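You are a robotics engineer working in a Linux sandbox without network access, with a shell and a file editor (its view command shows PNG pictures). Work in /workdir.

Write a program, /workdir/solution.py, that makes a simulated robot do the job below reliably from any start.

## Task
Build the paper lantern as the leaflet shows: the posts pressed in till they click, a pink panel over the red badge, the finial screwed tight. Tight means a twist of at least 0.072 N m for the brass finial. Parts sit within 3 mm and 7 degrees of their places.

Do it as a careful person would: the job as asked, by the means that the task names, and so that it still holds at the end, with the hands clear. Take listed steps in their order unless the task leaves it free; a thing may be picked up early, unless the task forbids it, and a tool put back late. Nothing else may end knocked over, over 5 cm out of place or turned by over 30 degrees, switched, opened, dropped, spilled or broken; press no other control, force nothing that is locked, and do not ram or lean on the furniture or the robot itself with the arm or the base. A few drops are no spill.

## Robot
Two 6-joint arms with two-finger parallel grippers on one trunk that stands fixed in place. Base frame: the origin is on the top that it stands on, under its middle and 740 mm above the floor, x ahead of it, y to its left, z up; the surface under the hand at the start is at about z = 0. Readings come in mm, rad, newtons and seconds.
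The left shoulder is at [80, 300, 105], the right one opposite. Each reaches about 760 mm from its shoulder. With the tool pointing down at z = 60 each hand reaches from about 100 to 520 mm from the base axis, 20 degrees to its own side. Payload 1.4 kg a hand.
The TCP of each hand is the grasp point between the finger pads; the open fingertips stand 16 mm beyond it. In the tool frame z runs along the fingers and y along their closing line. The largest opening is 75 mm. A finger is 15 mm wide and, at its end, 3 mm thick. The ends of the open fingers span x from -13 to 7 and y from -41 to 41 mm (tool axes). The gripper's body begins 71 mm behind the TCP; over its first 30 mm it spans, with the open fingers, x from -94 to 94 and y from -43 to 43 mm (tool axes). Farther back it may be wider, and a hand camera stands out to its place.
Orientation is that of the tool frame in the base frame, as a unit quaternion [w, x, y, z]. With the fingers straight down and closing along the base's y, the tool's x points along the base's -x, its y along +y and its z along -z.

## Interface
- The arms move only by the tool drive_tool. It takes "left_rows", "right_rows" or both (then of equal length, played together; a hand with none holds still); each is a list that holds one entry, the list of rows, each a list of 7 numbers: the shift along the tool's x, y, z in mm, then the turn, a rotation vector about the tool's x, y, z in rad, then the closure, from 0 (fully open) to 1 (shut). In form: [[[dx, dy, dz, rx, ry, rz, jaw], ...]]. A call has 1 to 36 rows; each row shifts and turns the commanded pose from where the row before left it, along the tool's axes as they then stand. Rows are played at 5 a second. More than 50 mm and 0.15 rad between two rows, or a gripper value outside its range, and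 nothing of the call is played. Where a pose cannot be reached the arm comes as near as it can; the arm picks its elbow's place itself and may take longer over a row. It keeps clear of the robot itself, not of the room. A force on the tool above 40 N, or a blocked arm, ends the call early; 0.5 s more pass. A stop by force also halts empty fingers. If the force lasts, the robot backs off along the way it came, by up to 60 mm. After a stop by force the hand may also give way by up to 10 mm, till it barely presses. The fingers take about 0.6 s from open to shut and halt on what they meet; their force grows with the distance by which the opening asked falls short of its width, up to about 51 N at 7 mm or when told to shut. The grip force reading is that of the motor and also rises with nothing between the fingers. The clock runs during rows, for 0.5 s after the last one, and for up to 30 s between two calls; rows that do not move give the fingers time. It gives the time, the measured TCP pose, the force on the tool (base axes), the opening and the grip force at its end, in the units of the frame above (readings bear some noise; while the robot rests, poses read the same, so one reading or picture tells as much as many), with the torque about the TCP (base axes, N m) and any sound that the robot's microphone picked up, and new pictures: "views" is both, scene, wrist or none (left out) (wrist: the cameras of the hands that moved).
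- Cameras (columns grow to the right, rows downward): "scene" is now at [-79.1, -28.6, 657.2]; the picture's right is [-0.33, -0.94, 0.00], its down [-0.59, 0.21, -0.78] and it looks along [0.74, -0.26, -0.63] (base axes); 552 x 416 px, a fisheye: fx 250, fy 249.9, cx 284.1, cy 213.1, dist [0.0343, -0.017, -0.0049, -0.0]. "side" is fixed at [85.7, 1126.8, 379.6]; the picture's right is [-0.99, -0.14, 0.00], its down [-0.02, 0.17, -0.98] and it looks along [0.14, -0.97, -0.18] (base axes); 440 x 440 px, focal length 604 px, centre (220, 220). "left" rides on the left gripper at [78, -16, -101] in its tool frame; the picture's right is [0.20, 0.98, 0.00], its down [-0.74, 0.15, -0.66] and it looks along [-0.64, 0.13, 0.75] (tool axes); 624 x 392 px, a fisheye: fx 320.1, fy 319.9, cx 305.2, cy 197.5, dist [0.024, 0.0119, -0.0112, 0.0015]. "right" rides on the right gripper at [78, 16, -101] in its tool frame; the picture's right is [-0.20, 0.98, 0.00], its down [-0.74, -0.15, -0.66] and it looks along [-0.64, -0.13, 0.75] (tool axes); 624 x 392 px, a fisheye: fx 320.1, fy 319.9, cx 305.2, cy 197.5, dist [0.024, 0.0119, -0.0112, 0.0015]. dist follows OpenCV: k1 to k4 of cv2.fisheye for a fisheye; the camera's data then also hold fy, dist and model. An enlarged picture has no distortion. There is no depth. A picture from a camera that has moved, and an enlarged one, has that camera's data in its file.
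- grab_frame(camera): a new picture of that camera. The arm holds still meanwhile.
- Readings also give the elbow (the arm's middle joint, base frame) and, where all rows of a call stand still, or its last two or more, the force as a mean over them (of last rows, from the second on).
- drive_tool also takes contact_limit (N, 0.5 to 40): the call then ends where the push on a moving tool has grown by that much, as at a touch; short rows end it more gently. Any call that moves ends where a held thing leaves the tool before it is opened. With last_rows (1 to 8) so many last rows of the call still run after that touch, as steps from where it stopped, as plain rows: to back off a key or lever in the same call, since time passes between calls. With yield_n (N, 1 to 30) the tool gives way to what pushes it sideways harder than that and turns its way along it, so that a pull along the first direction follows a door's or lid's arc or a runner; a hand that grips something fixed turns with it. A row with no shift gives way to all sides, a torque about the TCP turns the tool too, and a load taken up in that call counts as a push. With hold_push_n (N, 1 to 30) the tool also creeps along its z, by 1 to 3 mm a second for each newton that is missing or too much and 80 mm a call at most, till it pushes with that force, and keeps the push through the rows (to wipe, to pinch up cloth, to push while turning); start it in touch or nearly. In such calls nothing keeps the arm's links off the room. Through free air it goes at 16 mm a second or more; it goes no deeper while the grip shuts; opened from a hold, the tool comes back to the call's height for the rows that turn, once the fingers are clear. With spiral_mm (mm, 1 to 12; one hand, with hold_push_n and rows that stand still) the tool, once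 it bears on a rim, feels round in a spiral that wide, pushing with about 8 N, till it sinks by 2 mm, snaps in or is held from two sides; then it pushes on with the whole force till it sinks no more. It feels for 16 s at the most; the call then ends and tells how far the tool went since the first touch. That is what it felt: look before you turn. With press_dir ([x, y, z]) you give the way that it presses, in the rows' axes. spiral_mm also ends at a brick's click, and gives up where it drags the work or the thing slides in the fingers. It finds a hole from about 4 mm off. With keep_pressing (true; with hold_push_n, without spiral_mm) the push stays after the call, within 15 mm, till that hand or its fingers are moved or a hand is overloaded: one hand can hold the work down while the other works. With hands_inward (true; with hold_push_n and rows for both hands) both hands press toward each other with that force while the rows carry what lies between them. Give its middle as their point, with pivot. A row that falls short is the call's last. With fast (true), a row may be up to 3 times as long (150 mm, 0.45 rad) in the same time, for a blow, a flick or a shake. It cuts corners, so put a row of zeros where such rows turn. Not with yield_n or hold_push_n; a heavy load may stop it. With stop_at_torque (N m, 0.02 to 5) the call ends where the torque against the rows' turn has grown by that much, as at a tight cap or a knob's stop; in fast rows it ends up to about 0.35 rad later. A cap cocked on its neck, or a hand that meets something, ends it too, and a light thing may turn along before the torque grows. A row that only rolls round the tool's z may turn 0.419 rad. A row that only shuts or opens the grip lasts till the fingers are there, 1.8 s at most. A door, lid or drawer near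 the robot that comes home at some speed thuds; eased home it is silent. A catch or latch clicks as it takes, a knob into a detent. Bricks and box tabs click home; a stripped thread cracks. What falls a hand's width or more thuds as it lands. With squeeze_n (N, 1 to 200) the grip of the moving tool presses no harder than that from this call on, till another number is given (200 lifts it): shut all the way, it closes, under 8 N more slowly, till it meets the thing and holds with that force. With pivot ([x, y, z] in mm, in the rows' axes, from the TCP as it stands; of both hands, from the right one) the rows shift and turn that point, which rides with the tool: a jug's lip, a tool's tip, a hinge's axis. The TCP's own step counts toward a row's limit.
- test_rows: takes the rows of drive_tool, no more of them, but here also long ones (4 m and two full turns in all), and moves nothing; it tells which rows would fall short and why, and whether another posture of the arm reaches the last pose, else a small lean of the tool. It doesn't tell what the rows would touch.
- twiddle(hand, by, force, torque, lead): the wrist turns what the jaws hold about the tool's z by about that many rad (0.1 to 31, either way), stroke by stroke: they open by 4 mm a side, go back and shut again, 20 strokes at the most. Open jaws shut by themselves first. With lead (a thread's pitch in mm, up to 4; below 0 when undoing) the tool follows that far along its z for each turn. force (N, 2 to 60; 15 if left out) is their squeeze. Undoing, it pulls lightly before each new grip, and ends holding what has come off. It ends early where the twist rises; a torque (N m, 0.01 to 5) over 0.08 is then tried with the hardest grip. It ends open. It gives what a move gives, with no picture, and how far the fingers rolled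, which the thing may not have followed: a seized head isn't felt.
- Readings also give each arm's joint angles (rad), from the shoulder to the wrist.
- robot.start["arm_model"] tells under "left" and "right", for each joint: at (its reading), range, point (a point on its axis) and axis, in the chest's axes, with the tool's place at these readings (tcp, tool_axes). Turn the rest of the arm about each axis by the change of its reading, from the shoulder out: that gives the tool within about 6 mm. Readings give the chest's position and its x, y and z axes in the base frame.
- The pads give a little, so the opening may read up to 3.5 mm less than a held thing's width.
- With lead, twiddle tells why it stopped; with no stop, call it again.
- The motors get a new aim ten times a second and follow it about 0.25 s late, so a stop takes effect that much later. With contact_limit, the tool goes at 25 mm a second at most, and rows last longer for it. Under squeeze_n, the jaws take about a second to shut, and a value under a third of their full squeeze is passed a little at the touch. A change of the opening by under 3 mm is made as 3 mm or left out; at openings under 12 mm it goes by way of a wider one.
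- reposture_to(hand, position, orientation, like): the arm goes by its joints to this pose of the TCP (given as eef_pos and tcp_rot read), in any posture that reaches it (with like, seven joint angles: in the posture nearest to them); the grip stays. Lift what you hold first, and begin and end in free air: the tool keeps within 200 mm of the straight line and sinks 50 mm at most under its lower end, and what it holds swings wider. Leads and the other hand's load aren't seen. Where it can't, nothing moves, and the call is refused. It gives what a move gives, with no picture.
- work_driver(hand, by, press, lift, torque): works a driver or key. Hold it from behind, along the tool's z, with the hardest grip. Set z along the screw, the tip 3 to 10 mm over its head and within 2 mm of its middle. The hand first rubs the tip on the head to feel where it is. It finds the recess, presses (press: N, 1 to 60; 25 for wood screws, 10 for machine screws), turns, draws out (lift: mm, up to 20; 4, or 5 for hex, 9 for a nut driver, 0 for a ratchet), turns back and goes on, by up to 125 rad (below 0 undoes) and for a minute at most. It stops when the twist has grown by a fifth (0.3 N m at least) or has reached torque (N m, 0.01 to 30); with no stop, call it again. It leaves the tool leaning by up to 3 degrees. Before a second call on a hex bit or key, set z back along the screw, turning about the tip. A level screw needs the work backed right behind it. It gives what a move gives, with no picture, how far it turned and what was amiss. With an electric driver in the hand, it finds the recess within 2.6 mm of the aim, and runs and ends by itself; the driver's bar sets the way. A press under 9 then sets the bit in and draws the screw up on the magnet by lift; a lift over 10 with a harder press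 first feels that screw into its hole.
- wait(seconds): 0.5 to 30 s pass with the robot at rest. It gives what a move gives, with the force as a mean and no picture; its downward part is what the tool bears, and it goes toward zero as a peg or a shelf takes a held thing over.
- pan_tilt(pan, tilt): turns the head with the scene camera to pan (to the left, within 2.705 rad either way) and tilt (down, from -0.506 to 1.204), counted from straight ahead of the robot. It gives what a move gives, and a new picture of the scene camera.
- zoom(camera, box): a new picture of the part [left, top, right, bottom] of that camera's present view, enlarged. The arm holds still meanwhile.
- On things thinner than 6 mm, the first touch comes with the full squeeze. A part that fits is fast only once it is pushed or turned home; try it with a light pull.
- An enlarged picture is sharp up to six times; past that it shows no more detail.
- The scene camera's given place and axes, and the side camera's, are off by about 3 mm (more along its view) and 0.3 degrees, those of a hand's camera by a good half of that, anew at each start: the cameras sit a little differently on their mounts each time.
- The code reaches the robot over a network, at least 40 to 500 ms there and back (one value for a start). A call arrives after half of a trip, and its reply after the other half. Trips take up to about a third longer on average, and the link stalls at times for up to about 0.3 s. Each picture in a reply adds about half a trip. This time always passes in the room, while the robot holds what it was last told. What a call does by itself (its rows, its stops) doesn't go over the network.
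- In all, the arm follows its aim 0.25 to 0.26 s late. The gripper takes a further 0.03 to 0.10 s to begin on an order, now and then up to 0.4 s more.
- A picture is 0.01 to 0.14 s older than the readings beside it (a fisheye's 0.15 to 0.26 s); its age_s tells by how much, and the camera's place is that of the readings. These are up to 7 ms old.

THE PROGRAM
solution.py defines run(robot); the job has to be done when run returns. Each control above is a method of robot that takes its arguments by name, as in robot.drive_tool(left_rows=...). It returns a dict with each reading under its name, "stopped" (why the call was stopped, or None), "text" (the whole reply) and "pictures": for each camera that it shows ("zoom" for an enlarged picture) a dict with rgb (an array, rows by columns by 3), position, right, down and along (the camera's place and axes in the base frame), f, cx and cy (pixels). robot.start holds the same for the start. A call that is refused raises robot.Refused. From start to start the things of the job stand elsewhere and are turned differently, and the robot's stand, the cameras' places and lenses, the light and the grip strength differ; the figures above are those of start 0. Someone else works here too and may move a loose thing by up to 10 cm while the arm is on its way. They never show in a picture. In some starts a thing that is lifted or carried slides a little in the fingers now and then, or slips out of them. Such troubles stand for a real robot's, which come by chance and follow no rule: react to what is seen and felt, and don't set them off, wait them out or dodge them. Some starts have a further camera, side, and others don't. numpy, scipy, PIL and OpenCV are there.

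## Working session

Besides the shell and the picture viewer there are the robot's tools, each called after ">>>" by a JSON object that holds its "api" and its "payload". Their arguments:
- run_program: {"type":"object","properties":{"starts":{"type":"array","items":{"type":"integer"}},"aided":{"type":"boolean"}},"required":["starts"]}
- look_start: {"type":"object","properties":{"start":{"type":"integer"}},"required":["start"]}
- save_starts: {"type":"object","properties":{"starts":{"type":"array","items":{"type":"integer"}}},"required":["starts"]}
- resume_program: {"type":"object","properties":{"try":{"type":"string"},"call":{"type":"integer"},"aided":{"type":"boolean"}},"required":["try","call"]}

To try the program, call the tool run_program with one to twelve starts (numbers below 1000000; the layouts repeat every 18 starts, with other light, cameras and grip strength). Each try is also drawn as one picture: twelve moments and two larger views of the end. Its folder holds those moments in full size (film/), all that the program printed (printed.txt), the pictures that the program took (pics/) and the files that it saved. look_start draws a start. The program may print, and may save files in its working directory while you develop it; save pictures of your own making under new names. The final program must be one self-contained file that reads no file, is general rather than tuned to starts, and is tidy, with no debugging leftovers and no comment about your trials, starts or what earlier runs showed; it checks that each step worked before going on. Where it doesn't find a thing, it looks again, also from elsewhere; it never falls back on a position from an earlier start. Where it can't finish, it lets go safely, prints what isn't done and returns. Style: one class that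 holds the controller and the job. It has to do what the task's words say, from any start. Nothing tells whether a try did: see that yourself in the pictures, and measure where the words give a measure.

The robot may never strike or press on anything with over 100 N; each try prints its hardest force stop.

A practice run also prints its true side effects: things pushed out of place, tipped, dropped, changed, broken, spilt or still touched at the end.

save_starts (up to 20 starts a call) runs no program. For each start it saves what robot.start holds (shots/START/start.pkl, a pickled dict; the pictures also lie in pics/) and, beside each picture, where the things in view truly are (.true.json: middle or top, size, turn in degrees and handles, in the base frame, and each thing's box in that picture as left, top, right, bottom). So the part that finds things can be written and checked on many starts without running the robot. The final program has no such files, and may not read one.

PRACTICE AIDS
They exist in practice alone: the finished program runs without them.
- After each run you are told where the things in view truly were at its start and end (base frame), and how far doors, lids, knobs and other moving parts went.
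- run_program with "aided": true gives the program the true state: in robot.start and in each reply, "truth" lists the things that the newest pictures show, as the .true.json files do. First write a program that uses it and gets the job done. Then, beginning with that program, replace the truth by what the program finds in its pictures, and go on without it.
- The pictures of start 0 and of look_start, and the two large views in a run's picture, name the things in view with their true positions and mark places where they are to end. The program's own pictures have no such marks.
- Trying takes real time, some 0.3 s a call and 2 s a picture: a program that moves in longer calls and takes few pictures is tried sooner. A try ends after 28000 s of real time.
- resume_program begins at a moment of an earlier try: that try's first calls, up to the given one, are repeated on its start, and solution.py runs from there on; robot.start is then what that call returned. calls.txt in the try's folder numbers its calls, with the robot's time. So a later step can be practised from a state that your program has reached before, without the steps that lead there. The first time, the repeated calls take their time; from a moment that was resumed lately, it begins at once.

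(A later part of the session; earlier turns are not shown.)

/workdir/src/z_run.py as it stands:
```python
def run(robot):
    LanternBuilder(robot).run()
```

```bash
cd /workdir && ls && wc -l src/*.py && cat build.sh
```

```text
arm0.py
build.sh
c1.py
c2.py
c3.py
c4.py
c5.py
c6.py
c7.py
c8.py
dev.py
devlib.py
ex1.py
ex10.py
ex11.py
ex2.py
ex3.py
ex4.py
ex5.py
ex6.py
ex7.py
ex8.py
ex9.py
full.py
lib0.py
m1.py
mk.py
mont.py
old
p1.py
p2.py
p3.py
pics
rs.sh
runs
shots
solution.py
src
start0
t10.py
t11.py
t12.py
t13.py
t14.py
t15.py
t16.py
t17.py
t18.py
t19.py
t20.py
t21.py
t22.py
t23.py
t24.py
t25.py
t26.py
t3.py
t4.py
t5.py
t6.py
t7.py
t8.py
t9.py
tmp
vis.py
   103 src/a_geometry.py
   122 src/b_arm.py
   222 src/c_parts.py
   232 src/d_vision.py
   177 src/e_core.py
   111 src/f_see.py
   184 src/g_move.py
    69 src/h_plan.py
    69 src/i_hand.py
   242 src/j_place.py
   219 src/k_find.py
   216 src/l_finial.py
    91 src/m_job.py
     2 src/z_run.py
  2059 total
#!/bin/bash
# build.sh [dev-tail]  : concatenates the sources
cd /workdir
python - "$@" <<'PY'
import glob,sys
s=''
for f in sorted(glob.glob('src/[a-y]_*.py')):
    t=open(f).read().strip('\n')
    s+=('' if not s else '\n\n' if t.startswith(' ') else '\n\n\n')+t
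for f in (['devlib.py']+sys.argv[1:] if sys.argv[1:] else ['src/z_run.py']):s+='\n\n\n'+open(f).read().strip('\n')
open('solution.py','w').write(s+'\n');compile(s,'solution.py','exec')
PY
```

```bash
cd /workdir && cat src/a_geometry.py src/b_arm.py src/c_parts.py
```

```text
"""Builds the paper lantern of the leaflet with two soft arms.

Lengths are in mm, angles in rad, poses are 4x4 matrices. The parts are found by
fitting their outlines to the pictures. One Kalman filter holds the parts' poses
together with the errors of the arms and the cameras.
"""
from types import SimpleNamespace as Record

import cv2
import numpy as np
from scipy.sparse.csgraph import dijkstra
from scipy.spatial import ConvexHull
from scipy.spatial.transform import Rotation

DEG = np.pi / 180
UP = np.array([0., 0., 1.])
CORNERS = [(1, 1), (-1, 1), (-1, -1), (1, -1)]


# ---------------------------------------------------------------- poses

def pose(place=(0, 0, 0), turn=(0, 0, 0)):
    """The pose with this place and this rotation vector."""
    T = np.eye(4)
    T[:3, :3] = cv2.Rodrigues(np.array(turn, float))[0]
    T[:3, 3] = place
    return T


def spin(axis, angle):
    """Turns about the x, y or z axis (0, 1, 2), for any array of angles."""
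    i, j = (axis + 1) % 3, (axis + 2) % 3
    T = np.zeros(np.shape(angle) + (4, 4))
    T[..., axis, axis] = T[..., 3, 3] = 1
    T[..., i, i] = T[..., j, j] = np.cos(angle)
    T[..., j, i] = np.sin(angle)
    T[..., i, j] = -np.sin(angle)
    return T


def turns(count):
    """So many equal turns about z."""
    return spin(2, np.arange(count) * 2 * np.pi / count)


def raised(height):
    return pose((0, 0, height))


def inv(T):
    return np.linalg.inv(T)


def apply(T, points):
    return np.asarray(points, float) @ np.swapaxes(T[..., :3, :3], -1, -2) + (
        T[..., None, :3, 3] if T.ndim > 2 else T[:3, 3])


def nudge(x):
    return pose(x[:3], x[3:])


def gap(A, B):
    """The shift and rotation vector that lead from A to B, in A's axes."""
    D = inv(A) @ B
    return np.r_[D[:3, 3], Rotation.from_matrix(D[:3, :3]).as_rotvec()]


def adjoint(T):
    """Takes a small nudge in T's axes to a twist about the origin of T's parent."""
    R = T[:3, :3]
    return np.block([[R, np.cross(T[:3, 3], R.T).T], [np.zeros((3, 3)), R]])


def between(A, B, share):
    return A @ nudge(gap(A, B) * share)


def length(v):
    return np.linalg.norm(v, axis=-1)


def unit(v):
    return v / np.maximum(length(v), 1e-9)[..., None]


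def heading(T):
    return np.arctan2(T[1, 0], T[0, 0])


def lean(T):
    return np.arccos(np.clip(T[2, 2], -1, 1))


def wrap(angle, period=2 * np.pi):
    return (angle + period / 2) % period - period / 2


def tool_turn(azimuth, tilt):
    """Fingers closing level, pointing down and tilted toward the azimuth."""
    return spin(2, azimuth) @ spin(1, np.pi - tilt)


# ---------------------------------------------------------------- the arms

ARM_FOOT = {'left': pose((60, 300, 0)), 'right': pose((60, -300, 0))}
CHAIN = [(2, raised(0)), (1, pose((20, 0, 105))), (1, raised(264)),
         (1, pose((-60, 0, 245))), (0, raised(74)), (2, raised(0))]
FLANGE_TO_TCP = pose((44, 0, 166.25))
JOINT_LOW = np.array([-2.3, -1.5, 0.4, -1.53, -1.45, -2.05])
JOINT_HIGH = np.array([2.3, 2.0, 3.0, 1.53, 1.45, 2.05])
LINK_WEIGHTS = [(1, 1.47, (0, 0, 132)), (2, .98, (-54, 0, 121)), (3, .47, (-54, 0, 58)),
                (4, .4, (0, 0, 3)), (5, .75, (0, 0, 70))]
JOINT_PLAY = np.array([2.8, 0, 0, 0, 1.5, .7]) * 1e-3
JOINT_SAG = np.array([0, .55, 1.8, 4.5, 18, 0]) * 1e-3      # rad per N m
JOINT_LAG = np.array([4, 8, 8.5, 8, 8, 6]) * 1e-3           # what friction takes of a command
SLACK = np.array([1.6, .7, .7, .9, 1., .8]) * 1e-3          # what stays unknown after a move
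JOINT_STIFFNESS = np.array([60, 60, 60, 10, 10, 10])        # N m per rad
LENS = {'left': np.array([78., -16, -101]), 'right': np.array([78., 16, -101])}


def links(foot, q):
    """The frames of the six links and of the tool, for any array of postures."""
    T, frames = foot, []
    for k, (axis, offset) in enumerate(CHAIN):
        T = T @ offset @ spin(axis, q[..., k])
        frames.append(T)
    return frames + [T @ FLANGE_TO_TCP]


def tool_at(foot, q):
    return links(foot, q)[-1]


def joints_for(foot, T):
    """The posture for each tool pose, NaN where it is out of reach."""
    T = inv(foot) @ T
    wrist = (T @ inv(FLANGE_TO_TCP))[..., :3, 3]
    swing = np.arctan2(wrist[..., 1], wrist[..., 0])
    R = spin(2, -swing) @ T
    across = -np.arcsin(np.clip(R[..., 1, 2], -1, 1))
    pitch = wrap(np.arctan2(R[..., 0, 2], R[..., 2, 2]) - 2) + 2
    R = spin(0, -across) @ spin(1, -pitch) @ R
    out = length(wrist[..., :2]) - 20 - 74 * np.sin(pitch)
    high = wrist[..., 2] - 105 - 74 * np.cos(pitch)
    upper, lower = 264, np.hypot(245, 60)
    cosine = (out ** 2 + high ** 2 - upper ** 2 - lower ** 2) / (2 * upper * lower)
    bend = np.arccos(np.where(abs(cosine) < 1, cosine, np.nan))
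    shoulder = np.arctan2(out, high) - np.arctan2(
        lower * np.sin(bend), upper + lower * np.cos(bend))
    elbow = bend + np.arctan2(60, 245)
    return np.stack([swing, shoulder, elbow, pitch - shoulder - elbow, across,
                     np.arctan2(R[..., 1, 0], R[..., 0, 0])], -1)


def joint_room(q):
    """How far each posture is from the nearest joint limit."""
    return np.nan_to_num(np.minimum(q - JOINT_LOW, JOINT_HIGH - q).min(-1), nan=-1)


def joint_twists(foot, q):
    """For each joint, the twist (as in adjoint) that its turn gives the tool."""
    return np.array([adjoint(T)[:, 3 + axis] for T, (axis, _) in zip(links(foot, q), CHAIN)]).T


def weight_torques(q):
    """The torque in N m that the arm's own weight puts on each joint."""
    frames = links(np.eye(4), q)
    torques, mass, moment = np.zeros(np.shape(q)), 0, 0
    for k, kilos, middle in LINK_WEIGHTS[::-1]:
        T = frames[k]
        mass += kilos
        moment = moment + kilos * (T[..., :3, :3] @ middle + T[..., :3, 3])
        torque = np.cross(moment - mass * T[..., :3, 3], -9.81e-3 * UP)
        torques[..., k] = (torque * T[..., :3, CHAIN[k][0]]).sum(-1)
    return torques


LINK_BALLS = [
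    np.array([(0, 0, 45, 55), (20, 0, 105, 58)]),
    np.linspace((0, 0, 50, 40), (0, 0, 264, 46), 6),
    np.r_[[(x, y, 0, 42) for x in (0, -45) for y in (-22, 22)],
          np.linspace((-55, 0, 25, 50), (-60, 0, 200, 36), 6), [(-60, 0, 245, 44)]],
    np.array([(-25, 0, 35, 38), (-62, 0, 74, 36), (-25, 0, 74, 34)]),
    np.linspace((0, 0, 0, 34), (0, 0, 62, 33), 4),
]
HAND_BULK = np.array([(-44, 0, -60, 75), (-10, 0, -15, 50), (30, 0, -115, 25), (85, 0, -110, 38)])


def finger_outline(z):
    """From x, to x and thickness of a finger at this z of the tool."""
    stations = [-58, -45, -25, 0, 16]
    return (np.interp(z, stations, [-90, -68, -42, -15, -4]),
            np.interp(z, stations, [8, 8, 7, 6, 5]),
            np.interp(z, stations, [26, 21, 12, 6, 3]))


def hand_balls(side, opening):
    """Balls (x, y, z, radius) in the tool frame that cover the gripper."""
    balls = [(x, y, -75, 12) for x in np.linspace(-84, 0, 6) for y in np.linspace(-34, 34, 5)]
    balls += [(*(LENS[side] + (10, 0, -10)), 19)]
    balls += list(np.linspace((-5, 0, -120, 8), (65, LENS[side][1], -112, 8), 5))
    for z in (14.5, 11, 7, 2, -4, -11, -19, -28, -38, -50):
        back, front, thick = finger_outline(z)
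        r = thick / 2
        for x in np.linspace(back + r, front - r, 3 + int((front - back) / 25)):
            balls += [(x, sign * (opening / 2 + r), z, r) for sign in (-1, 1)]
    return np.array(balls)


def body_balls(foot, q, hand):
    """Middles (postures, balls, 3) and radii of the balls that cover an arm."""
    frames = links(foot, np.atleast_2d(q))
    groups = list(zip(frames, LINK_BALLS)) + [(frames[-1], hand)]
    return (np.concatenate([apply(T, balls[:, :3]) for T, balls in groups], 1),
            np.concatenate([balls[:, 3] for _, balls in groups]))


def distance_to_block(points, T, half):
    excess = abs(apply(inv(T), points)) - half
    return length(np.maximum(excess, 0)) + np.minimum(excess.max(-1), 0)




# ---------------------------------------------------------------- the parts' shapes

def box(x0, x1, y0, y1, z0, z1):
    return [(x, y, z) for x in (x0, x1) for y in (y0, y1) for z in (z0, z1)]


def ring(radius, z, x=0, y=0, sides=24):
    return [(x + radius * np.cos(a), y + radius * np.sin(a), z)
            for a in np.arange(sides) * 2 * np.pi / sides]


def square(half, z, x=0, y=0):
    return [(x + half * a, y + half * b, z) for a, b in CORNERS]


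def lathe(*profile, sides=24):
    return [p for radius, z in profile for p in ring(radius, z, sides=sides)]


def fourfold(points):
    return [apply(spin(2, k * np.pi / 2), points) for k in range(4)]


def make_shape(solids, marks=(), step=1.5):
    """A union of convex solids, with points along its edges and its flat marks."""
    planes, edges = [], []
    for k, corners in enumerate(solids):
        hull = ConvexHull(np.array(corners, float))
        planes.append(np.unique(hull.equations.round(5), axis=0))
        for i, triangle in enumerate(hull.simplices):
            for c, j in enumerate(hull.neighbors[i]):
                n1, n2 = hull.equations[i, :3], hull.equations[j, :3]
                if j > i and n1 @ n2 < 0.9999:
                    edges.append((*hull.points[np.delete(triangle, c)], n1, n2, k))
    for corners, normal in marks:
        corners = np.array(corners, float)
        edges += [(a, b, normal, normal, -1) for a, b in zip(corners, np.roll(corners, -1, 0))]
    rows = []
    for a, b, n1, n2, k in edges:
        n = max(1, round(length(b - a) / step))
        rows += [np.r_[a + (b - a) * (i + .5) / n, unit(b - a), n1, n2, k, length(b - a) / n]
                 for i in range(n)]
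    rows = np.array(rows)
    for k, faces in enumerate(planes):
        buried = (rows[:, :3] @ faces[:, :3].T + faces[:, 3]).max(1) < 0.03
        rows = rows[~(buried & (rows[:, 12] != k) & (rows[:, 12] >= 0))]
    corners = np.concatenate(solids)
    low, high = corners.min(0), corners.max(0)
    return Record(points=rows[:, :3], tangent=rows[:, 3:6], n1=rows[:, 6:9], n2=rows[:, 9:12],
                  mark=rows[:, 12] < 0, step=rows[:, 13], planes=planes, solids=solids,
                  middle=(low + high) / 2, half=(high - low) / 2)


def joined(pieces):
    """One shape from several, each with its pose."""
    def turned(field):
        return np.concatenate([getattr(shape, field) @ T[:3, :3].T for shape, T in pieces])

    points = np.concatenate([apply(T, shape.points) for shape, T in pieces])
    low, high = points.min(0), points.max(0)
    return Record(points=points, tangent=turned('tangent'), n1=turned('n1'), n2=turned('n2'),
                  mark=np.concatenate([shape.mark for shape, _ in pieces]),
                  step=np.concatenate([shape.step for shape, _ in pieces]),
                  planes=[faces @ inv(T) for shape, T in pieces for faces in shape.planes],
                  middle=(low + high) / 2, half=(high - low) / 2)


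def block(x, y, z0, z1, at=(0, 0)):
    """A box for keeping clear of: its pose and its half sizes."""
    return pose((*at, (z0 + z1) / 2)), np.array([x, y, (z1 - z0) / 2])


def ground(point):
    """What a part rests on at this point, as a box."""
    return block(250, 250, -20, point[2], point[:2])


def fill_with_balls(blocks):
    balls = []
    for T, half in blocks:
        pitch = np.clip(half.min(), 7, 12)
        spans = [np.linspace(-1, 1, int(np.ceil(h / pitch))) * max(h - pitch * .7, 0) for h in half]
        middles = apply(T, np.stack(np.meshgrid(*spans), -1).reshape(-1, 3))
        balls.append(np.c_[middles, np.full(len(middles), min(pitch, half.min() + 2))])
    return np.concatenate(balls)


RACK_PLACES = (-105, -35, 35, 105)


def make_kinds():
    """Each kind of part: its shape with z up from its foot, its bulk and its symmetry."""
    def kind(shape, blocks, ways, faint=0., plain=None):
        return Record(shape=shape, plain=plain or shape, blocks=blocks,
                      balls=fill_with_balls(blocks), ways=ways, faint=faint)

    column = [(x, y, z) for z, inner in ((10, 1.8), (117, 1.8), (122, 4.2))
              for x in (inner, 9) for y in (inner, 9)]
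    tenon = square(4, 0) + square(5, 1) + square(5, 10)
    pin = lathe((4, 122), (4, 126.5), (2.6, 129), sides=12)
    frame_side = [(x * a, a, z) for a in (34, 54) for x in (-1, 1) for z in (0, 8)]
    arch = [(25.7 * np.cos(a), 78 + 23.4 * np.sin(a)) for a in np.linspace(0, np.pi, 13)]
    leaf = np.array([(19.2, 34.1), (7.3, 31), (1.1, 20.8), (13.5, 23.7)])
    prints = [arch + [(-25.7, 10.6), (25.7, 10.6)]]
    prints += [leaf * [way, 1] + [0, z] for way in (-1, 1) for z in (0, 17.7)]
    kit = [box(-150, 150, -48, 192, 0, 8)]
    for x in RACK_PLACES:
        kit += [box(x - 9, x + 9, -9, 9, 22, 134), box(x + 1, x + 3, 74.5, 149.5, 26, 118)]
    eaves = fourfold([(58.5, -58.5, 4.9), (58.5, 58.5, 4.9)])
    return {
        'kit': kind(make_shape(kit, step=3), [block(150, 120, 0, 141, (0, 72))], 1),
        'base': kind(make_shape(
            [box(-56, 56, -56, 56, 0, 26)],
            [(square(5.36, 26, 43 * a, 43 * b), UP) for a, b in CORNERS] + [(ring(20.15, 26), UP)]),
            [block(56, 56, 0, 26)], 1),
        'light': kind(make_shape(
            [lathe((18, 0), (19, 1), (19, 26), (18.6, 26.8), (17.8, 27.2), sides=32),
             lathe((2.7, 27.2), (5.1, 35.3), (.6, 47), sides=12)], step=1),
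            [block(18, 18, 0, 27), block(5, 5, 27, 47)], 24),
        'post': kind(make_shape(
            fourfold(column) + [box(-4, 4, -4, 4, 10, 122), tenon, pin], step=1),
            [block(9, 9, 0, 122), block(4, 4, 122, 129)], 4,
            plain=make_shape([box(-9, 9, -9, 9, 10, 122), tenon, pin], step=2)),
        'panel': kind(make_shape(
            [box(-37.5, 37.5, -1, 1, 0, 110)],
            [([(x, y, z) for x, z in mark], (0, y, 0)) for y in (-1, 1) for mark in prints], step=2),
            [block(37.5, 1, 0, 110)], 2),
        'frame': kind(make_shape(
            fourfold(frame_side) + [box(-34, 34, -8, 8, 0, 19.4),
                                    lathe((3, 19.4), (3, 60), (1.8, 62), sides=12)],
            [(ring(4.9, 8, 43 * a, 43 * b, 16), UP) for a, b in CORNERS]),
            [block(54, 10, 0, 8, (0, y)) for y in (-44, 44)]
            + [block(10, 34, 0, 8, (x, 0)) for x in (-44, 44)]
            + [block(34, 8, 0, 19.4), block(3, 3, 19.4, 62)], 2),
        'roof': kind(make_shape(
            [square(58.5, 0) + square(58.5, 7.6) + square(14, 41), square(13.8, 40) + square(13.8, 51)],
            [(ring(4, 51, sides=16), UP)] + [(e, unit(e.mean(0) * [1, 1, 0])) for e in eaves]),
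            [block(58.5, 58.5, 0, 11), block(45, 45, 11, 21), block(30, 30, 21, 32),
             block(13.8, 13.8, 32, 51)], 4),
        'finial': kind(make_shape(
            [lathe((12, 0), (12, 12.2), (5.1, 15.2)),
             lathe((5.1, 15.2), (7, 20), (7.4, 22.6), (1.9, 30.2))],
            [(ring(3.2, 0, sides=16), -UP)], step=.8),
            [block(11, 11, 0, 13), block(7, 7, 13, 30)], 24, faint=.14),
    }


def looks(tints, radius, spot, stances, high, lean):
    """How a loose part is found.

    tints: the low and high ends of its colours; radius: how far these spread round a spot of
    its frame; stances: the height of that spot, a lean and headings in degrees; high and
    lean: how far it may be off these.
    """
    poses = [raised(z) @ spin(2, angle * DEG) @ spin(1, tip * DEG) @ pose(-np.array(spot))
             for z, tip, angles in stances for angle in angles]
    return Record(tints=tints, radius=radius, height=stances[0][0], stances=np.array(poses),
                  doubt=np.array([5, 5, high, lean, lean, .08]))


GREY = [(-.3, .12, .15), (1.3, .36, .42)]
PINK = [(-1, -.6, .14), (.5, -.1, .6)]
GREEN = [(-1, .27, -.12), (.5, .58, .17)]
RED = [(-1.6, -1.4, -.2), (.6, -.2, .7)]
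BROWN = [(-1.8, -.2, .1), (-.15, .16, .34)]
TEAL = [(-1.2, .58, .15), (.7, 1.2, .55)]
BRASS = [(-2.2, -.4, -1.8), (1, .3, -.24)]
LOOKS = {
    'base': looks([GREY], 50, (0, 0, 24), [(24, 0, range(-42, 46, 6))], .3, .003),
    'kit': looks([PINK, GREEN], 110, (0, 112, 80), [(80, 0, range(0, 360, 4))], .3, .003),
    'frame': looks([BROWN], 50, (0, 0, 8), [(13, 0, range(0, 180, 6))], 4, .04),
    'roof': looks([TEAL], 50, (0, 0, 20), [(25, 0, range(0, 90, 6))], 4, .03),
    'light': looks([GREY], 17, (0, 0, 20), [(24, 0, [0]), (25, 17, range(0, 360, 45))], 4, .1),
    'finial': looks([BRASS], 12, (0, 0, 11),
                    [(16, 90, range(0, 360, 15)), (15, 114, range(0, 360, 15)), (15, 0, [0])], 4, .08),
}


def holding(spots, sides, tilts, opening, width, squeeze, lift, entry, within, press=0,
            leeway=((0, 0),), back=50, free=2):
    """How a kind of part is handled.

    spots: ways to grip it, best first: a height on its axis, the x and z in the tool frame
    where that point then lies, and how far over its seat it is let go; sides: from how many
    sides; tilts: the best, least and most tilt of the tool in degrees; opening: of the jaws
    round it; width: what they then read; squeeze: in N; lift: what frees it from where it
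    stands; entry: how far over its seat it first meets the lantern; within: how well it is
    aimed; press: with how many N it is set down; leeway: heights over its seat and the
    degrees it may lean there; back: how far the hand stands back before and after; free: the
    least room round the fingers.
    """
    return Record(**locals())


HOLDS = {
    'light': holding([(20, 0, 9, 1.5)], 24, (8, -8, 44), 58, 37, 20, 30, 12, 1.2, free=0),
    'post': holding([(z, 0, 0, 0) for z in (88, 98, 108)], 4, (8, -8, 56), 40, 17, 200, 28, 10, .9),
    'panel': holding([(110, -9, -12, 3), (110, -16, -25, 5), (110, -22, -37, 10), (110, -28, -48, 19)],
                     2, (20, -4, 64), 24, 2, 35, 32, 112, 1.3,
                     leeway=((20, 0), (60, 1.5), (80, 3), (97, 6), (118, 13))),
    'frame': holding([(38, 0, 3, 0)], 24, (12, -8, 48), 30, 5, 200, 25, 7, 1.2, press=3),
    'roof': holding([(46, 0, 11, 0)], 4, (16, 0, 56), 48, 27, 200, 25, 60, 1.2, press=3,
                    leeway=((14, 0), (66, 8)), back=35),
    'finial': holding([(10.5, -2, 10, 0)], 24, (16, 16, 48), 36, 23, 25, 25, 8, .8, back=40, free=-1),
}
HOVER = 6
SEATED = [.6, .6, .8, .008, .008, .015]     # the play of a part on its seat
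CANT = 9 * DEG
FEELING = [(0, 0), (0, 0), (1, 0), (-1, 0), (0, 1), (0, -1), (1.5, 1), (-1.5, -1), (1.5, -1), (-1.5, 1)]

BOARD = 8           # the top of the board that the roof lies on
ROD_TOP = 8         # over the roof
PITCH = 1           # of the rod's thread
TIGHT = .072        # N m
STEPS = [
    ('light', [raised(14)]),
    ('post', [pose((43 * a, 43 * b, 16)) for a, b in CORNERS]),
    ('pink panel', [turn @ pose((0, -43, 26)) for turn in turns(4)[::2]]),
    ('green panel', [turn @ pose((0, -43, 26)) for turn in turns(4)[1::2]]),
    ('frame', [raised(138)]),
    ('roof', [raised(141)]),
]
```

```bash
cd /workdir && cat src/d_vision.py src/e_core.py
```

```text
# ---------------------------------------------------------------- outlines in pictures

FINEST = np.array([.08, .08, .08, .0012, .0012, .0012])     # no fit is trusted beyond this


def camera_pose(picture):
    axes = np.array([picture['right'], picture['down'], picture['along']]).T
    return pose(picture['position'], Rotation.from_matrix(axes).as_rotvec())


def project(picture, points):
    """The pixels of points given in the camera's frame."""
    if 'dist' in picture:
        radius = np.maximum(length(points[..., :2]), 1e-9)
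        angle = np.arctan2(radius, points[..., 2])
        scale = angle * np.polyval([*picture['dist'][::-1], 1], np.minimum(angle ** 2, 2)) / radius
    else:
        scale = 1 / np.maximum(points[..., 2], 1e-3)
    focal = [picture['f'], picture.get('fy', picture['f'])]
    return points[..., :2] * scale[..., None] * focal + [picture['cx'] - .5, picture['cy'] - .5]


def in_picture(picture, pixels, border=3):
    size = np.array(picture['rgb'].shape[1::-1])
    return ((pixels > border) & (pixels < size - 1 - border)).all(-1)


def behind_shape(points, shape, T, margin):
    """Which points of the camera's frame the shape at pose T hides."""
    eye = inv(T)[:3, 3]
    rays = apply(inv(T), points) - eye
    hidden = np.zeros(len(points), bool)
    for faces in shape.planes:
        slope = rays @ faces[:, :3].T
        slope = np.where(abs(slope) < 1e-9, 1e-9, slope)
        cross = -(faces[:, :3] @ eye + faces[:, 3] - margin) / slope
        enter = np.where(slope < 0, cross, 0).max(1, initial=0)
        hidden |= enter < np.where(slope > 0, cross, 1).min(1, initial=1)
    return hidden


def behind_balls(points, middles, radii):
    """Which points of the camera's frame the balls hide."""
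    along = unit(points) @ middles.T
    aside = (middles ** 2).sum(1) - along ** 2
    return ((aside < radii ** 2) & (along > 0) & (along < length(points)[:, None] + radii / 2)).any(1)


def outline(picture, shape, T, hides, most=400):
    """The points of the shape's outline and creases that the picture should show."""
    sight = unit(inv(T)[:3, 3] - shape.points)
    a, b = (sight * shape.n1).sum(1), (sight * shape.n2).sum(1)
    rim = a * b < 0
    crease = np.minimum(a, b) > np.where(shape.mark, .2, .12)
    crease &= ((shape.n1 * shape.n2).sum(1) < 0.8) | shape.mark
    index = np.flatnonzero(rim | crease)
    index = index[in_picture(picture, project(picture, apply(T, shape.points[index])))]
    stride = max(1, len(index) // most)
    index = index[::stride]
    points = apply(T, shape.points[index])
    free = ~behind_shape(points, shape, T, -0.15) & ~hides(points)
    index, points = index[free], points[free]
    pixels = project(picture, points)

    def in_pixels(direction):
        return (project(picture, points + 0.1 * direction[index] @ T[:3, :3].T) - pixels) * 10

    along = in_pixels(shape.tangent)
    normal = unit(along[:, ::-1] * [1, -1])
    normal[(normal * in_pixels(shape.n1 + shape.n2)).sum(1) < 0] *= -1
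    return Record(points=shape.points[index], pixels=pixels, normal=normal, rim=rim[index],
                  firm=rim[index] | shape.mark[index],
                  size=length(along) * shape.step[index] * stride)


def smoothed(picture):
    if 'smooth' not in picture:
        picture['smooth'] = cv2.GaussianBlur(
            np.sqrt(picture['rgb'].astype(np.float32) + 4) * 16, (0, 0), 0.8)
    return picture['smooth']


def edge_offsets(picture, line, reach):
    """For each outline point, how far off the likeliest edge lies, and its strength."""
    steps = np.arange(-reach - 2, reach + 2.25, 0.5)
    tangent = line.normal[:, ::-1] * [-1, 1]
    profile = 0
    for aside in (-1.5, 0, 1.5):
        at = ((line.pixels + aside * tangent)[:, None]
              + steps[:, None] * line.normal[:, None]).astype(np.float32)
        profile += cv2.remap(smoothed(picture), at[..., 0], at[..., 1], cv2.INTER_LINEAR,
                             borderMode=cv2.BORDER_REPLICATE) / 3
    slope = length(profile[:, 4:] - profile[:, :-4]) / 2
    before, here, after, steps = slope[:, :-2], slope[:, 1:-1], slope[:, 2:], steps[3:-3]
    merit = ((here >= before) & (here > after)) * here / (here + 6) * np.exp(-(steps / reach) ** 2)
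    best = np.arange(len(merit)), merit.argmax(1)
    bend = np.minimum(before[best] - 2 * here[best] + after[best], -1e-6)
    offset = steps[best[1]] + 0.25 * np.clip((before[best] - after[best]) / bend, -2, 2)
    return offset, here[best] * (merit[best] > 0)


def pixel_slopes(picture, T, points):
    """How the points' pixels move with a nudge of the pose: (points, 2, 6)."""
    pixels = project(picture, apply(T, points))
    return np.stack([(project(picture, apply(T @ nudge(x), points)) - pixels) / x.sum()
                     for x in np.diag([.02] * 3 + [2e-4] * 3)], -1)


def best_shift(picture, line, reach):
    """The shift in pixels that lays the outline on the most edges, and how well it then lies."""
    coarse = max(1, int(reach / 25))
    slopes = picture.setdefault('slopes', {})
    if coarse not in slopes:
        image = cv2.resize(cv2.GaussianBlur(smoothed(picture), (0, 0), .6 * coarse + .4), None,
                           fx=1 / coarse, fy=1 / coarse, interpolation=cv2.INTER_AREA)
        slopes[coarse] = [
            np.pad(cv2.Sobel(image, cv2.CV_32F, *way) / 8, ((54, 54), (54, 54), (0, 0)))
            for way in ((1, 0), (0, 1))]
    dx, dy = slopes[coarse]
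    r, merit, total = int(reach / coarse) + 1, 0, 0
    for i in np.linspace(0, len(line.pixels) - 1, min(150, len(line.pixels))).astype(int):
        x, y = np.round((line.pixels[i] + .5) / coarse - .5).astype(int) + 54
        window = np.s_[y - r:y + r + 1, x - r:x + r + 1]
        slope = length(dx[window] * line.normal[i, 0] + dy[window] * line.normal[i, 1])
        merit += slope / (slope + 6) * line.size[i]
        total += line.size[i]
    shift = np.array(np.unravel_index(merit.argmax(), merit.shape))[::-1] - r
    return shift * coarse, merit.max() / total


def slide_onto_edges(picture, shape, T, spread, hides, reach):
    """Moves a pose within its spread so that its outline shifts onto the most edges."""
    line = outline(picture, shape, T, hides)
    if len(line.size) < 12:
        return T, 0
    slope = pixel_slopes(picture, T, line.points).mean(0)
    shift, merit = best_shift(picture, line, min(reach, 200))
    return T @ nudge(spread @ slope.T @ np.linalg.solve(slope @ spread @ slope.T, shift)), merit


def fit_from(picture, shape, T, expected, spread, hides, reaches):
    """Pulls the outline at pose T onto the edges. Returns None if too little of it shows."""
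    prior = np.zeros((7, 7))
    prior[:6, :6] = inv(spread)
    scale = picture['f'] / length(apply(T, shape.middle))
    prior[6, 6] = 1 / (0.2 + 0.08 * scale) ** 2
    tolerance = max(1, .35 * scale)
    for reach in np.maximum(reaches, 2 * tolerance):
        line = outline(picture, shape, T, hides)
        if len(line.size) < 12:
            return None
        offset, strength = edge_offsets(picture, line, reach)
        J = np.c_[np.einsum('ni,nik->nk', line.normal, pixel_slopes(picture, T, line.points)),
                  line.rim]
        trust = np.minimum(line.size, 12) / 6 * (strength / (strength + 4)) ** 2 * (strength > 1)
        x, away = np.zeros(7), np.r_[gap(expected, T), 0]
        for k in range(6):
            weight = trust / (1 + ((offset - J @ x) / max(.5, reach / (2 + k))) ** 2) ** 2
            H = J.T @ (J * weight[:, None])
            x = np.linalg.solve(H + prior, J.T @ (weight * offset) - prior @ away)
        T = T @ nudge(x[:6])
    miss = offset - J @ x
    pull = J.T @ (weight * miss) - prior[6] * x[6]
    H[6, 6] += prior[6, 6]
    swell = H[:6, 6] / H[6, 6]
    counted = line.size * np.where(line.firm, 1, .3)
    matched = np.exp(-(miss / tolerance) ** 2) * np.clip(strength / 2 - .4, 0, 1)
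    return Record(T=T, information=H[:6, :6] - np.outer(swell, H[6, :6]),
                  pull=pull[:6] - swell * pull[6], score=counted @ matched / counted.sum(),
                  shown=counted.sum(), line=line, miss=miss)


def fit_outline(picture, shape, expected, spread, hides, tries=6):
    """The best fit of the shape near its expected pose in the camera's frame."""
    line = outline(picture, shape, expected, hides)
    if len(line.size) < 12:
        return None
    slopes = pixel_slopes(picture, expected, line.points)
    doubt = np.sqrt(np.einsum('nik,kl,nil->n', slopes, spread, slopes).mean())
    reaches = [r for r in (14, 9, 6) if r < 3 * doubt + 3] + [4, 2.5, 2]
    draws = np.random.default_rng(0).multivariate_normal(np.zeros(6), spread, tries)
    draws[0] = 0
    best = None
    for k, draw in enumerate(draws):
        T = expected @ nudge(draw)
        if doubt > 5 or k:
            T = slide_onto_edges(picture, shape, T, spread, hides, 2.5 * doubt + 3)[0]
        fit = fit_from(picture, shape, T, expected, spread, hides, reaches)
        if fit:
            away = gap(expected, fit.T)
            fit.surprise = away @ np.linalg.solve(spread, away)
            fit.merit = fit.score - 0.004 * fit.surprise
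            if not best or fit.merit > best.merit:
                best = fit
        if best and best.merit > 0.88 - 0.02 * k:
            break
    return best




def tints_of(picture):
    """The log of brightness, green over red and blue over green, less those of the table's wood."""
    if 'tints' not in picture:
        logs = np.log(cv2.GaussianBlur(picture['rgb'].astype(np.float32), (0, 0), 1) + 4)
        image = logs @ np.array([[1 / 3, -1, 0], [1 / 3, 1, -1], [1 / 3, 0, 1]])
        samples, wood = image[::4, ::4].reshape(-1, 3), np.array([4.7, -.28, -.35])
        for _ in range(3):
            near = samples[(abs(samples - wood) < [1, .16, .16]).all(1)]
            wood = np.median(near, 0) if len(near) > 200 else wood
        picture['tints'] = (image - wood).astype(np.float32)
    return picture['tints']


def tinted(picture, pixels, tints):
    """Which of the pixels lie between the low and the high end of one of the tints."""
    shown = in_picture(picture, pixels)
    x, y = np.moveaxis(np.round(pixels * shown[..., None]).astype(int), -1, 0)
    tint = tints_of(picture)[y, x]
    return shown & np.any([((tint > low) & (tint < high)).all(-1) for low, high in tints], 0)


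def suited(picture, kind):
    """The picture in which to fit a part: brass shows by its colour, not its gleam and shadow."""
    if kind != 'finial':
        return picture
    if 'brass' not in picture:
        red, _, blue = np.moveaxis(smoothed(picture), -1, 0)
        yellow = np.clip(tints_of(picture)[..., 2], -.5, .1)
        image = np.dstack([yellow * 100, np.minimum(blue, 170) * .2, np.minimum(red, 125) * .6])
        picture['brass'] = {**picture, 'smooth': image, 'slopes': {}}
    return picture['brass']
# ---------------------------------------------------------------- the controller and the job

class Setback(Exception):
    """A step did not go as planned. The weight tells how much patience that takes."""

    def __init__(self, text, weight=1):
        super().__init__(text)
        self.weight = weight


class LanternBuilder:

    def __init__(self, robot):
        self.robot = robot
        self.random = np.random.default_rng(1)
        self.kinds = make_kinds()
        self.covariance = np.zeros((0, 0))
        self.nodes, self.parts, self.lost, self.hints, self.arms = {}, {}, {}, {}, {}
        self.racks, self.spare, self.strokes = [], None, None
        self.badge_seen, self.tight, self.heard = False, False, ''
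        start = robot.start
        self.right_bound, self.left_bound = start['right_eef_pos'][1] - 135, None
        self.wide_view = start['pictures']['scene']
        self.head = camera_pose(self.wide_view)
        self.add_node('scene', 'head', np.eye(4), [3, 3, 6, .006, .006, .006])
        self.add_node('close-up', None, np.eye(4), np.zeros(6))
        for side in ARM_FOOT:
            self.add_arm(side, start)

    # ------------------------------------------------------------ what is where

    def add_states(self, deviations):
        n = len(self.covariance)
        self.covariance = np.pad(self.covariance, (0, len(deviations)))
        self.covariance[n:, n:] = np.diag(np.square(deviations))
        return slice(n, n + len(deviations))

    def add_node(self, name, parent, local, deviations):
        self.nodes[name] = Record(name=name, parent=parent, local=local,
                                  states=self.add_states(deviations))
        return self.nodes[name]

    def add_arm(self, side, start):
        """An arm truly stands off its readings by its foot, joint offsets, sag and slack."""
        read = self.read_pose(start, side)
        mount = inv(read) @ camera_pose(start['pictures'][side])
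        arm = self.arms[side] = Record(
            side=side, aim=read, q=joints_for(ARM_FOOT[side], read), mount=mount,
            width=start[side + '_width'], jaw=1 - min(start[side + '_width'] / 75, 1),
            force=np.zeros(3), load=None, way=np.zeros(6), trim=np.zeros(6), missed=np.zeros(6),
            calibrated=False, aside=np.zeros(2), hold=None,
            offset=np.zeros(6), sag=JOINT_SAG.copy(), slack=np.zeros(6),
            foot=self.add_node(side + ' foot', None, ARM_FOOT[side], [10, 10, 10, .01, .025, .005]),
            offset_states=self.add_states([.03, .025, .025, .05, .035, .045]),
            sag_states=self.add_states(JOINT_SAG * .4 + 2e-4),
            slack_states=self.add_states(SLACK))
        self.add_node(side + ' camera', side, mount, [1.5, 1.5, 2, .004, .004, .004])
        read_q = arm.q
        for swing in (-.8, 0, .8):
            for rest in ((0, 1.8, 1.3), (.7, 1.1, 1.1)):
                arm.q = np.array([swing, *rest, 0, 0])
                T, twists = self.frame(side)
                error = gap(T, tool_at(ARM_FOOT[side], arm.q))
                trust = np.diag([1 / 12 ** 2] * 3 + [0] * 3)
                self.correct(adjoint(inv(T)) @ twists, trust, trust @ error)
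        arm.q = read_q

    @staticmethod
    def read_pose(reply, side):
        w, x, y, z = reply[side + '_tcp_rot']
        return pose(reply[side + '_eef_pos'], Rotation.from_quat([x, y, z, w]).as_rotvec())

    @staticmethod
    def misreading(arm, q):
        return arm.offset + arm.sag * weight_torques(q)

    def posture(self, arm):
        return arm.q + self.misreading(arm, arm.q) + arm.slack

    def where(self, name):
        if name is None:
            return np.eye(4)
        if name == 'head':
            return self.head
        if name in self.arms:
            return tool_at(self.arms[name].foot.local, self.posture(self.arms[name]))
        return self.where(self.nodes[name].parent) @ self.nodes[name].local

    def frame(self, name):
        """The pose of a hand, camera or part, and its twist for each state's error."""
        T = self.where(name)
        if name in (None, 'head'):
            return T, np.zeros((6, len(self.covariance)))
        if name in self.arms:
            arm = self.arms[name]
            twists = self.frame(arm.foot.name)[1]
            joints = joint_twists(arm.foot.local, self.posture(arm))
            twists[:, arm.offset_states] = twists[:, arm.slack_states] = joints
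            twists[:, arm.sag_states] = joints * weight_torques(arm.q)
        else:
            twists = self.frame(self.nodes[name].parent)[1]
            twists[:, self.nodes[name].states] = adjoint(T)
        return T, twists

    def relation(self, seer, name):
        """The pose of one thing in another's frame, and its nudge for each state's error."""
        (A, seer_twists), (B, twists) = self.frame(seer), self.frame(name)
        return inv(A) @ B, adjoint(inv(B)) @ (twists - seer_twists)

    def correct(self, slopes, information, pull):
        """The Kalman step for a measurement in information form."""
        cross = self.covariance @ slopes.T
        gain = cross @ inv(np.eye(len(pull)) + information @ slopes @ cross)
        self.covariance -= gain @ information @ cross.T
        self.covariance = (self.covariance + self.covariance.T) / 2
        step = gain @ pull
        for node in self.nodes.values():
            node.local = node.local @ nudge(step[node.states])
        for arm in self.arms.values():
            arm.offset = arm.offset + step[arm.offset_states]
            arm.sag = arm.sag + step[arm.sag_states]
            arm.slack = arm.slack + step[arm.slack_states]

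    def rests_on(self, name, height, support=None, level=.003):
        """Takes it as known that a part stands upright at this height of a part or the table."""
        T, slopes = self.relation(support, name)
        error = gap(T, pose((*T[:2, 3], height), (0, 0, heading(T))))
        trust = np.diag([0, 0, 1 / .15 ** 2, 1 / level ** 2, 1 / level ** 2, 0])
        self.correct(slopes, trust, trust @ error)

    def doubt(self, node, deviations, axes=np.eye(4)):
        """Adds doubt to a node's pose; the deviations are in the given frame of its parent."""
        A = adjoint(inv(node.local) @ axes)
        self.covariance[node.states, node.states] += A @ np.diag(np.square(deviations)) @ A.T

    def attach(self, node, parent, local, deviations, axes=None):
        """Starts a node's pose afresh. Its doubt is in the parent's axes unless given."""
        node.parent, node.local = parent, local
        self.covariance[node.states] = self.covariance[:, node.states] = 0
        self.doubt(node, deviations, pose(local[:3, 3]) if axes is None else axes)

    def add_part(self, name, kind, local, deviations, parent=None):
        part = self.nodes.get(name) or self.add_node(name, parent, local, np.zeros(6))
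        part.kind, part.sort, part.buried, part.seat = kind, kind, -20, None
        self.parts[name] = part
        self.attach(part, parent, local, deviations)
        return part

    def lose(self, part):
        """Takes a part out of the estimate and notes where it was last."""
        self.lost[part.name] = self.middle(part.name)
        self.attach(part, None, self.where(part.name), np.zeros(6))
        del self.parts[part.name]
        for arm in self.arms.values():
            if arm.load is part:
                arm.load = None

    def take_posture(self, arm, read):
        """Takes a new reading. The joints' play takes up the first of any move."""
        q = joints_for(ARM_FOOT[arm.side], read)
        moved, arm.q = q - arm.q, q
        keep = np.exp(-max(abs(moved).max() - .0015, 0) / np.where(JOINT_PLAY > 0, .012, .4))
        arm.slack = np.where(JOINT_PLAY > 0, np.clip(arm.slack - moved, -JOINT_PLAY - 1e-3 * keep,
                                                     JOINT_PLAY + 1e-3 * keep), arm.slack * keep)
        self.covariance[arm.slack_states] *= keep[:, None]
        self.covariance[:, arm.slack_states] *= keep
        self.covariance[arm.slack_states, arm.slack_states] += np.diag((1 - keep ** 2) * SLACK ** 2)

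    def take(self, reply):
        for side, arm in self.arms.items():
            if side + '_eef_pos' in reply:
                self.take_posture(arm, self.read_pose(reply, side))
                arm.width = reply[side + '_width']
                arm.force = np.array(reply.get(side + '_mean force', reply[side + '_contact_force']))
        self.heard += reply['text']
        return reply
```

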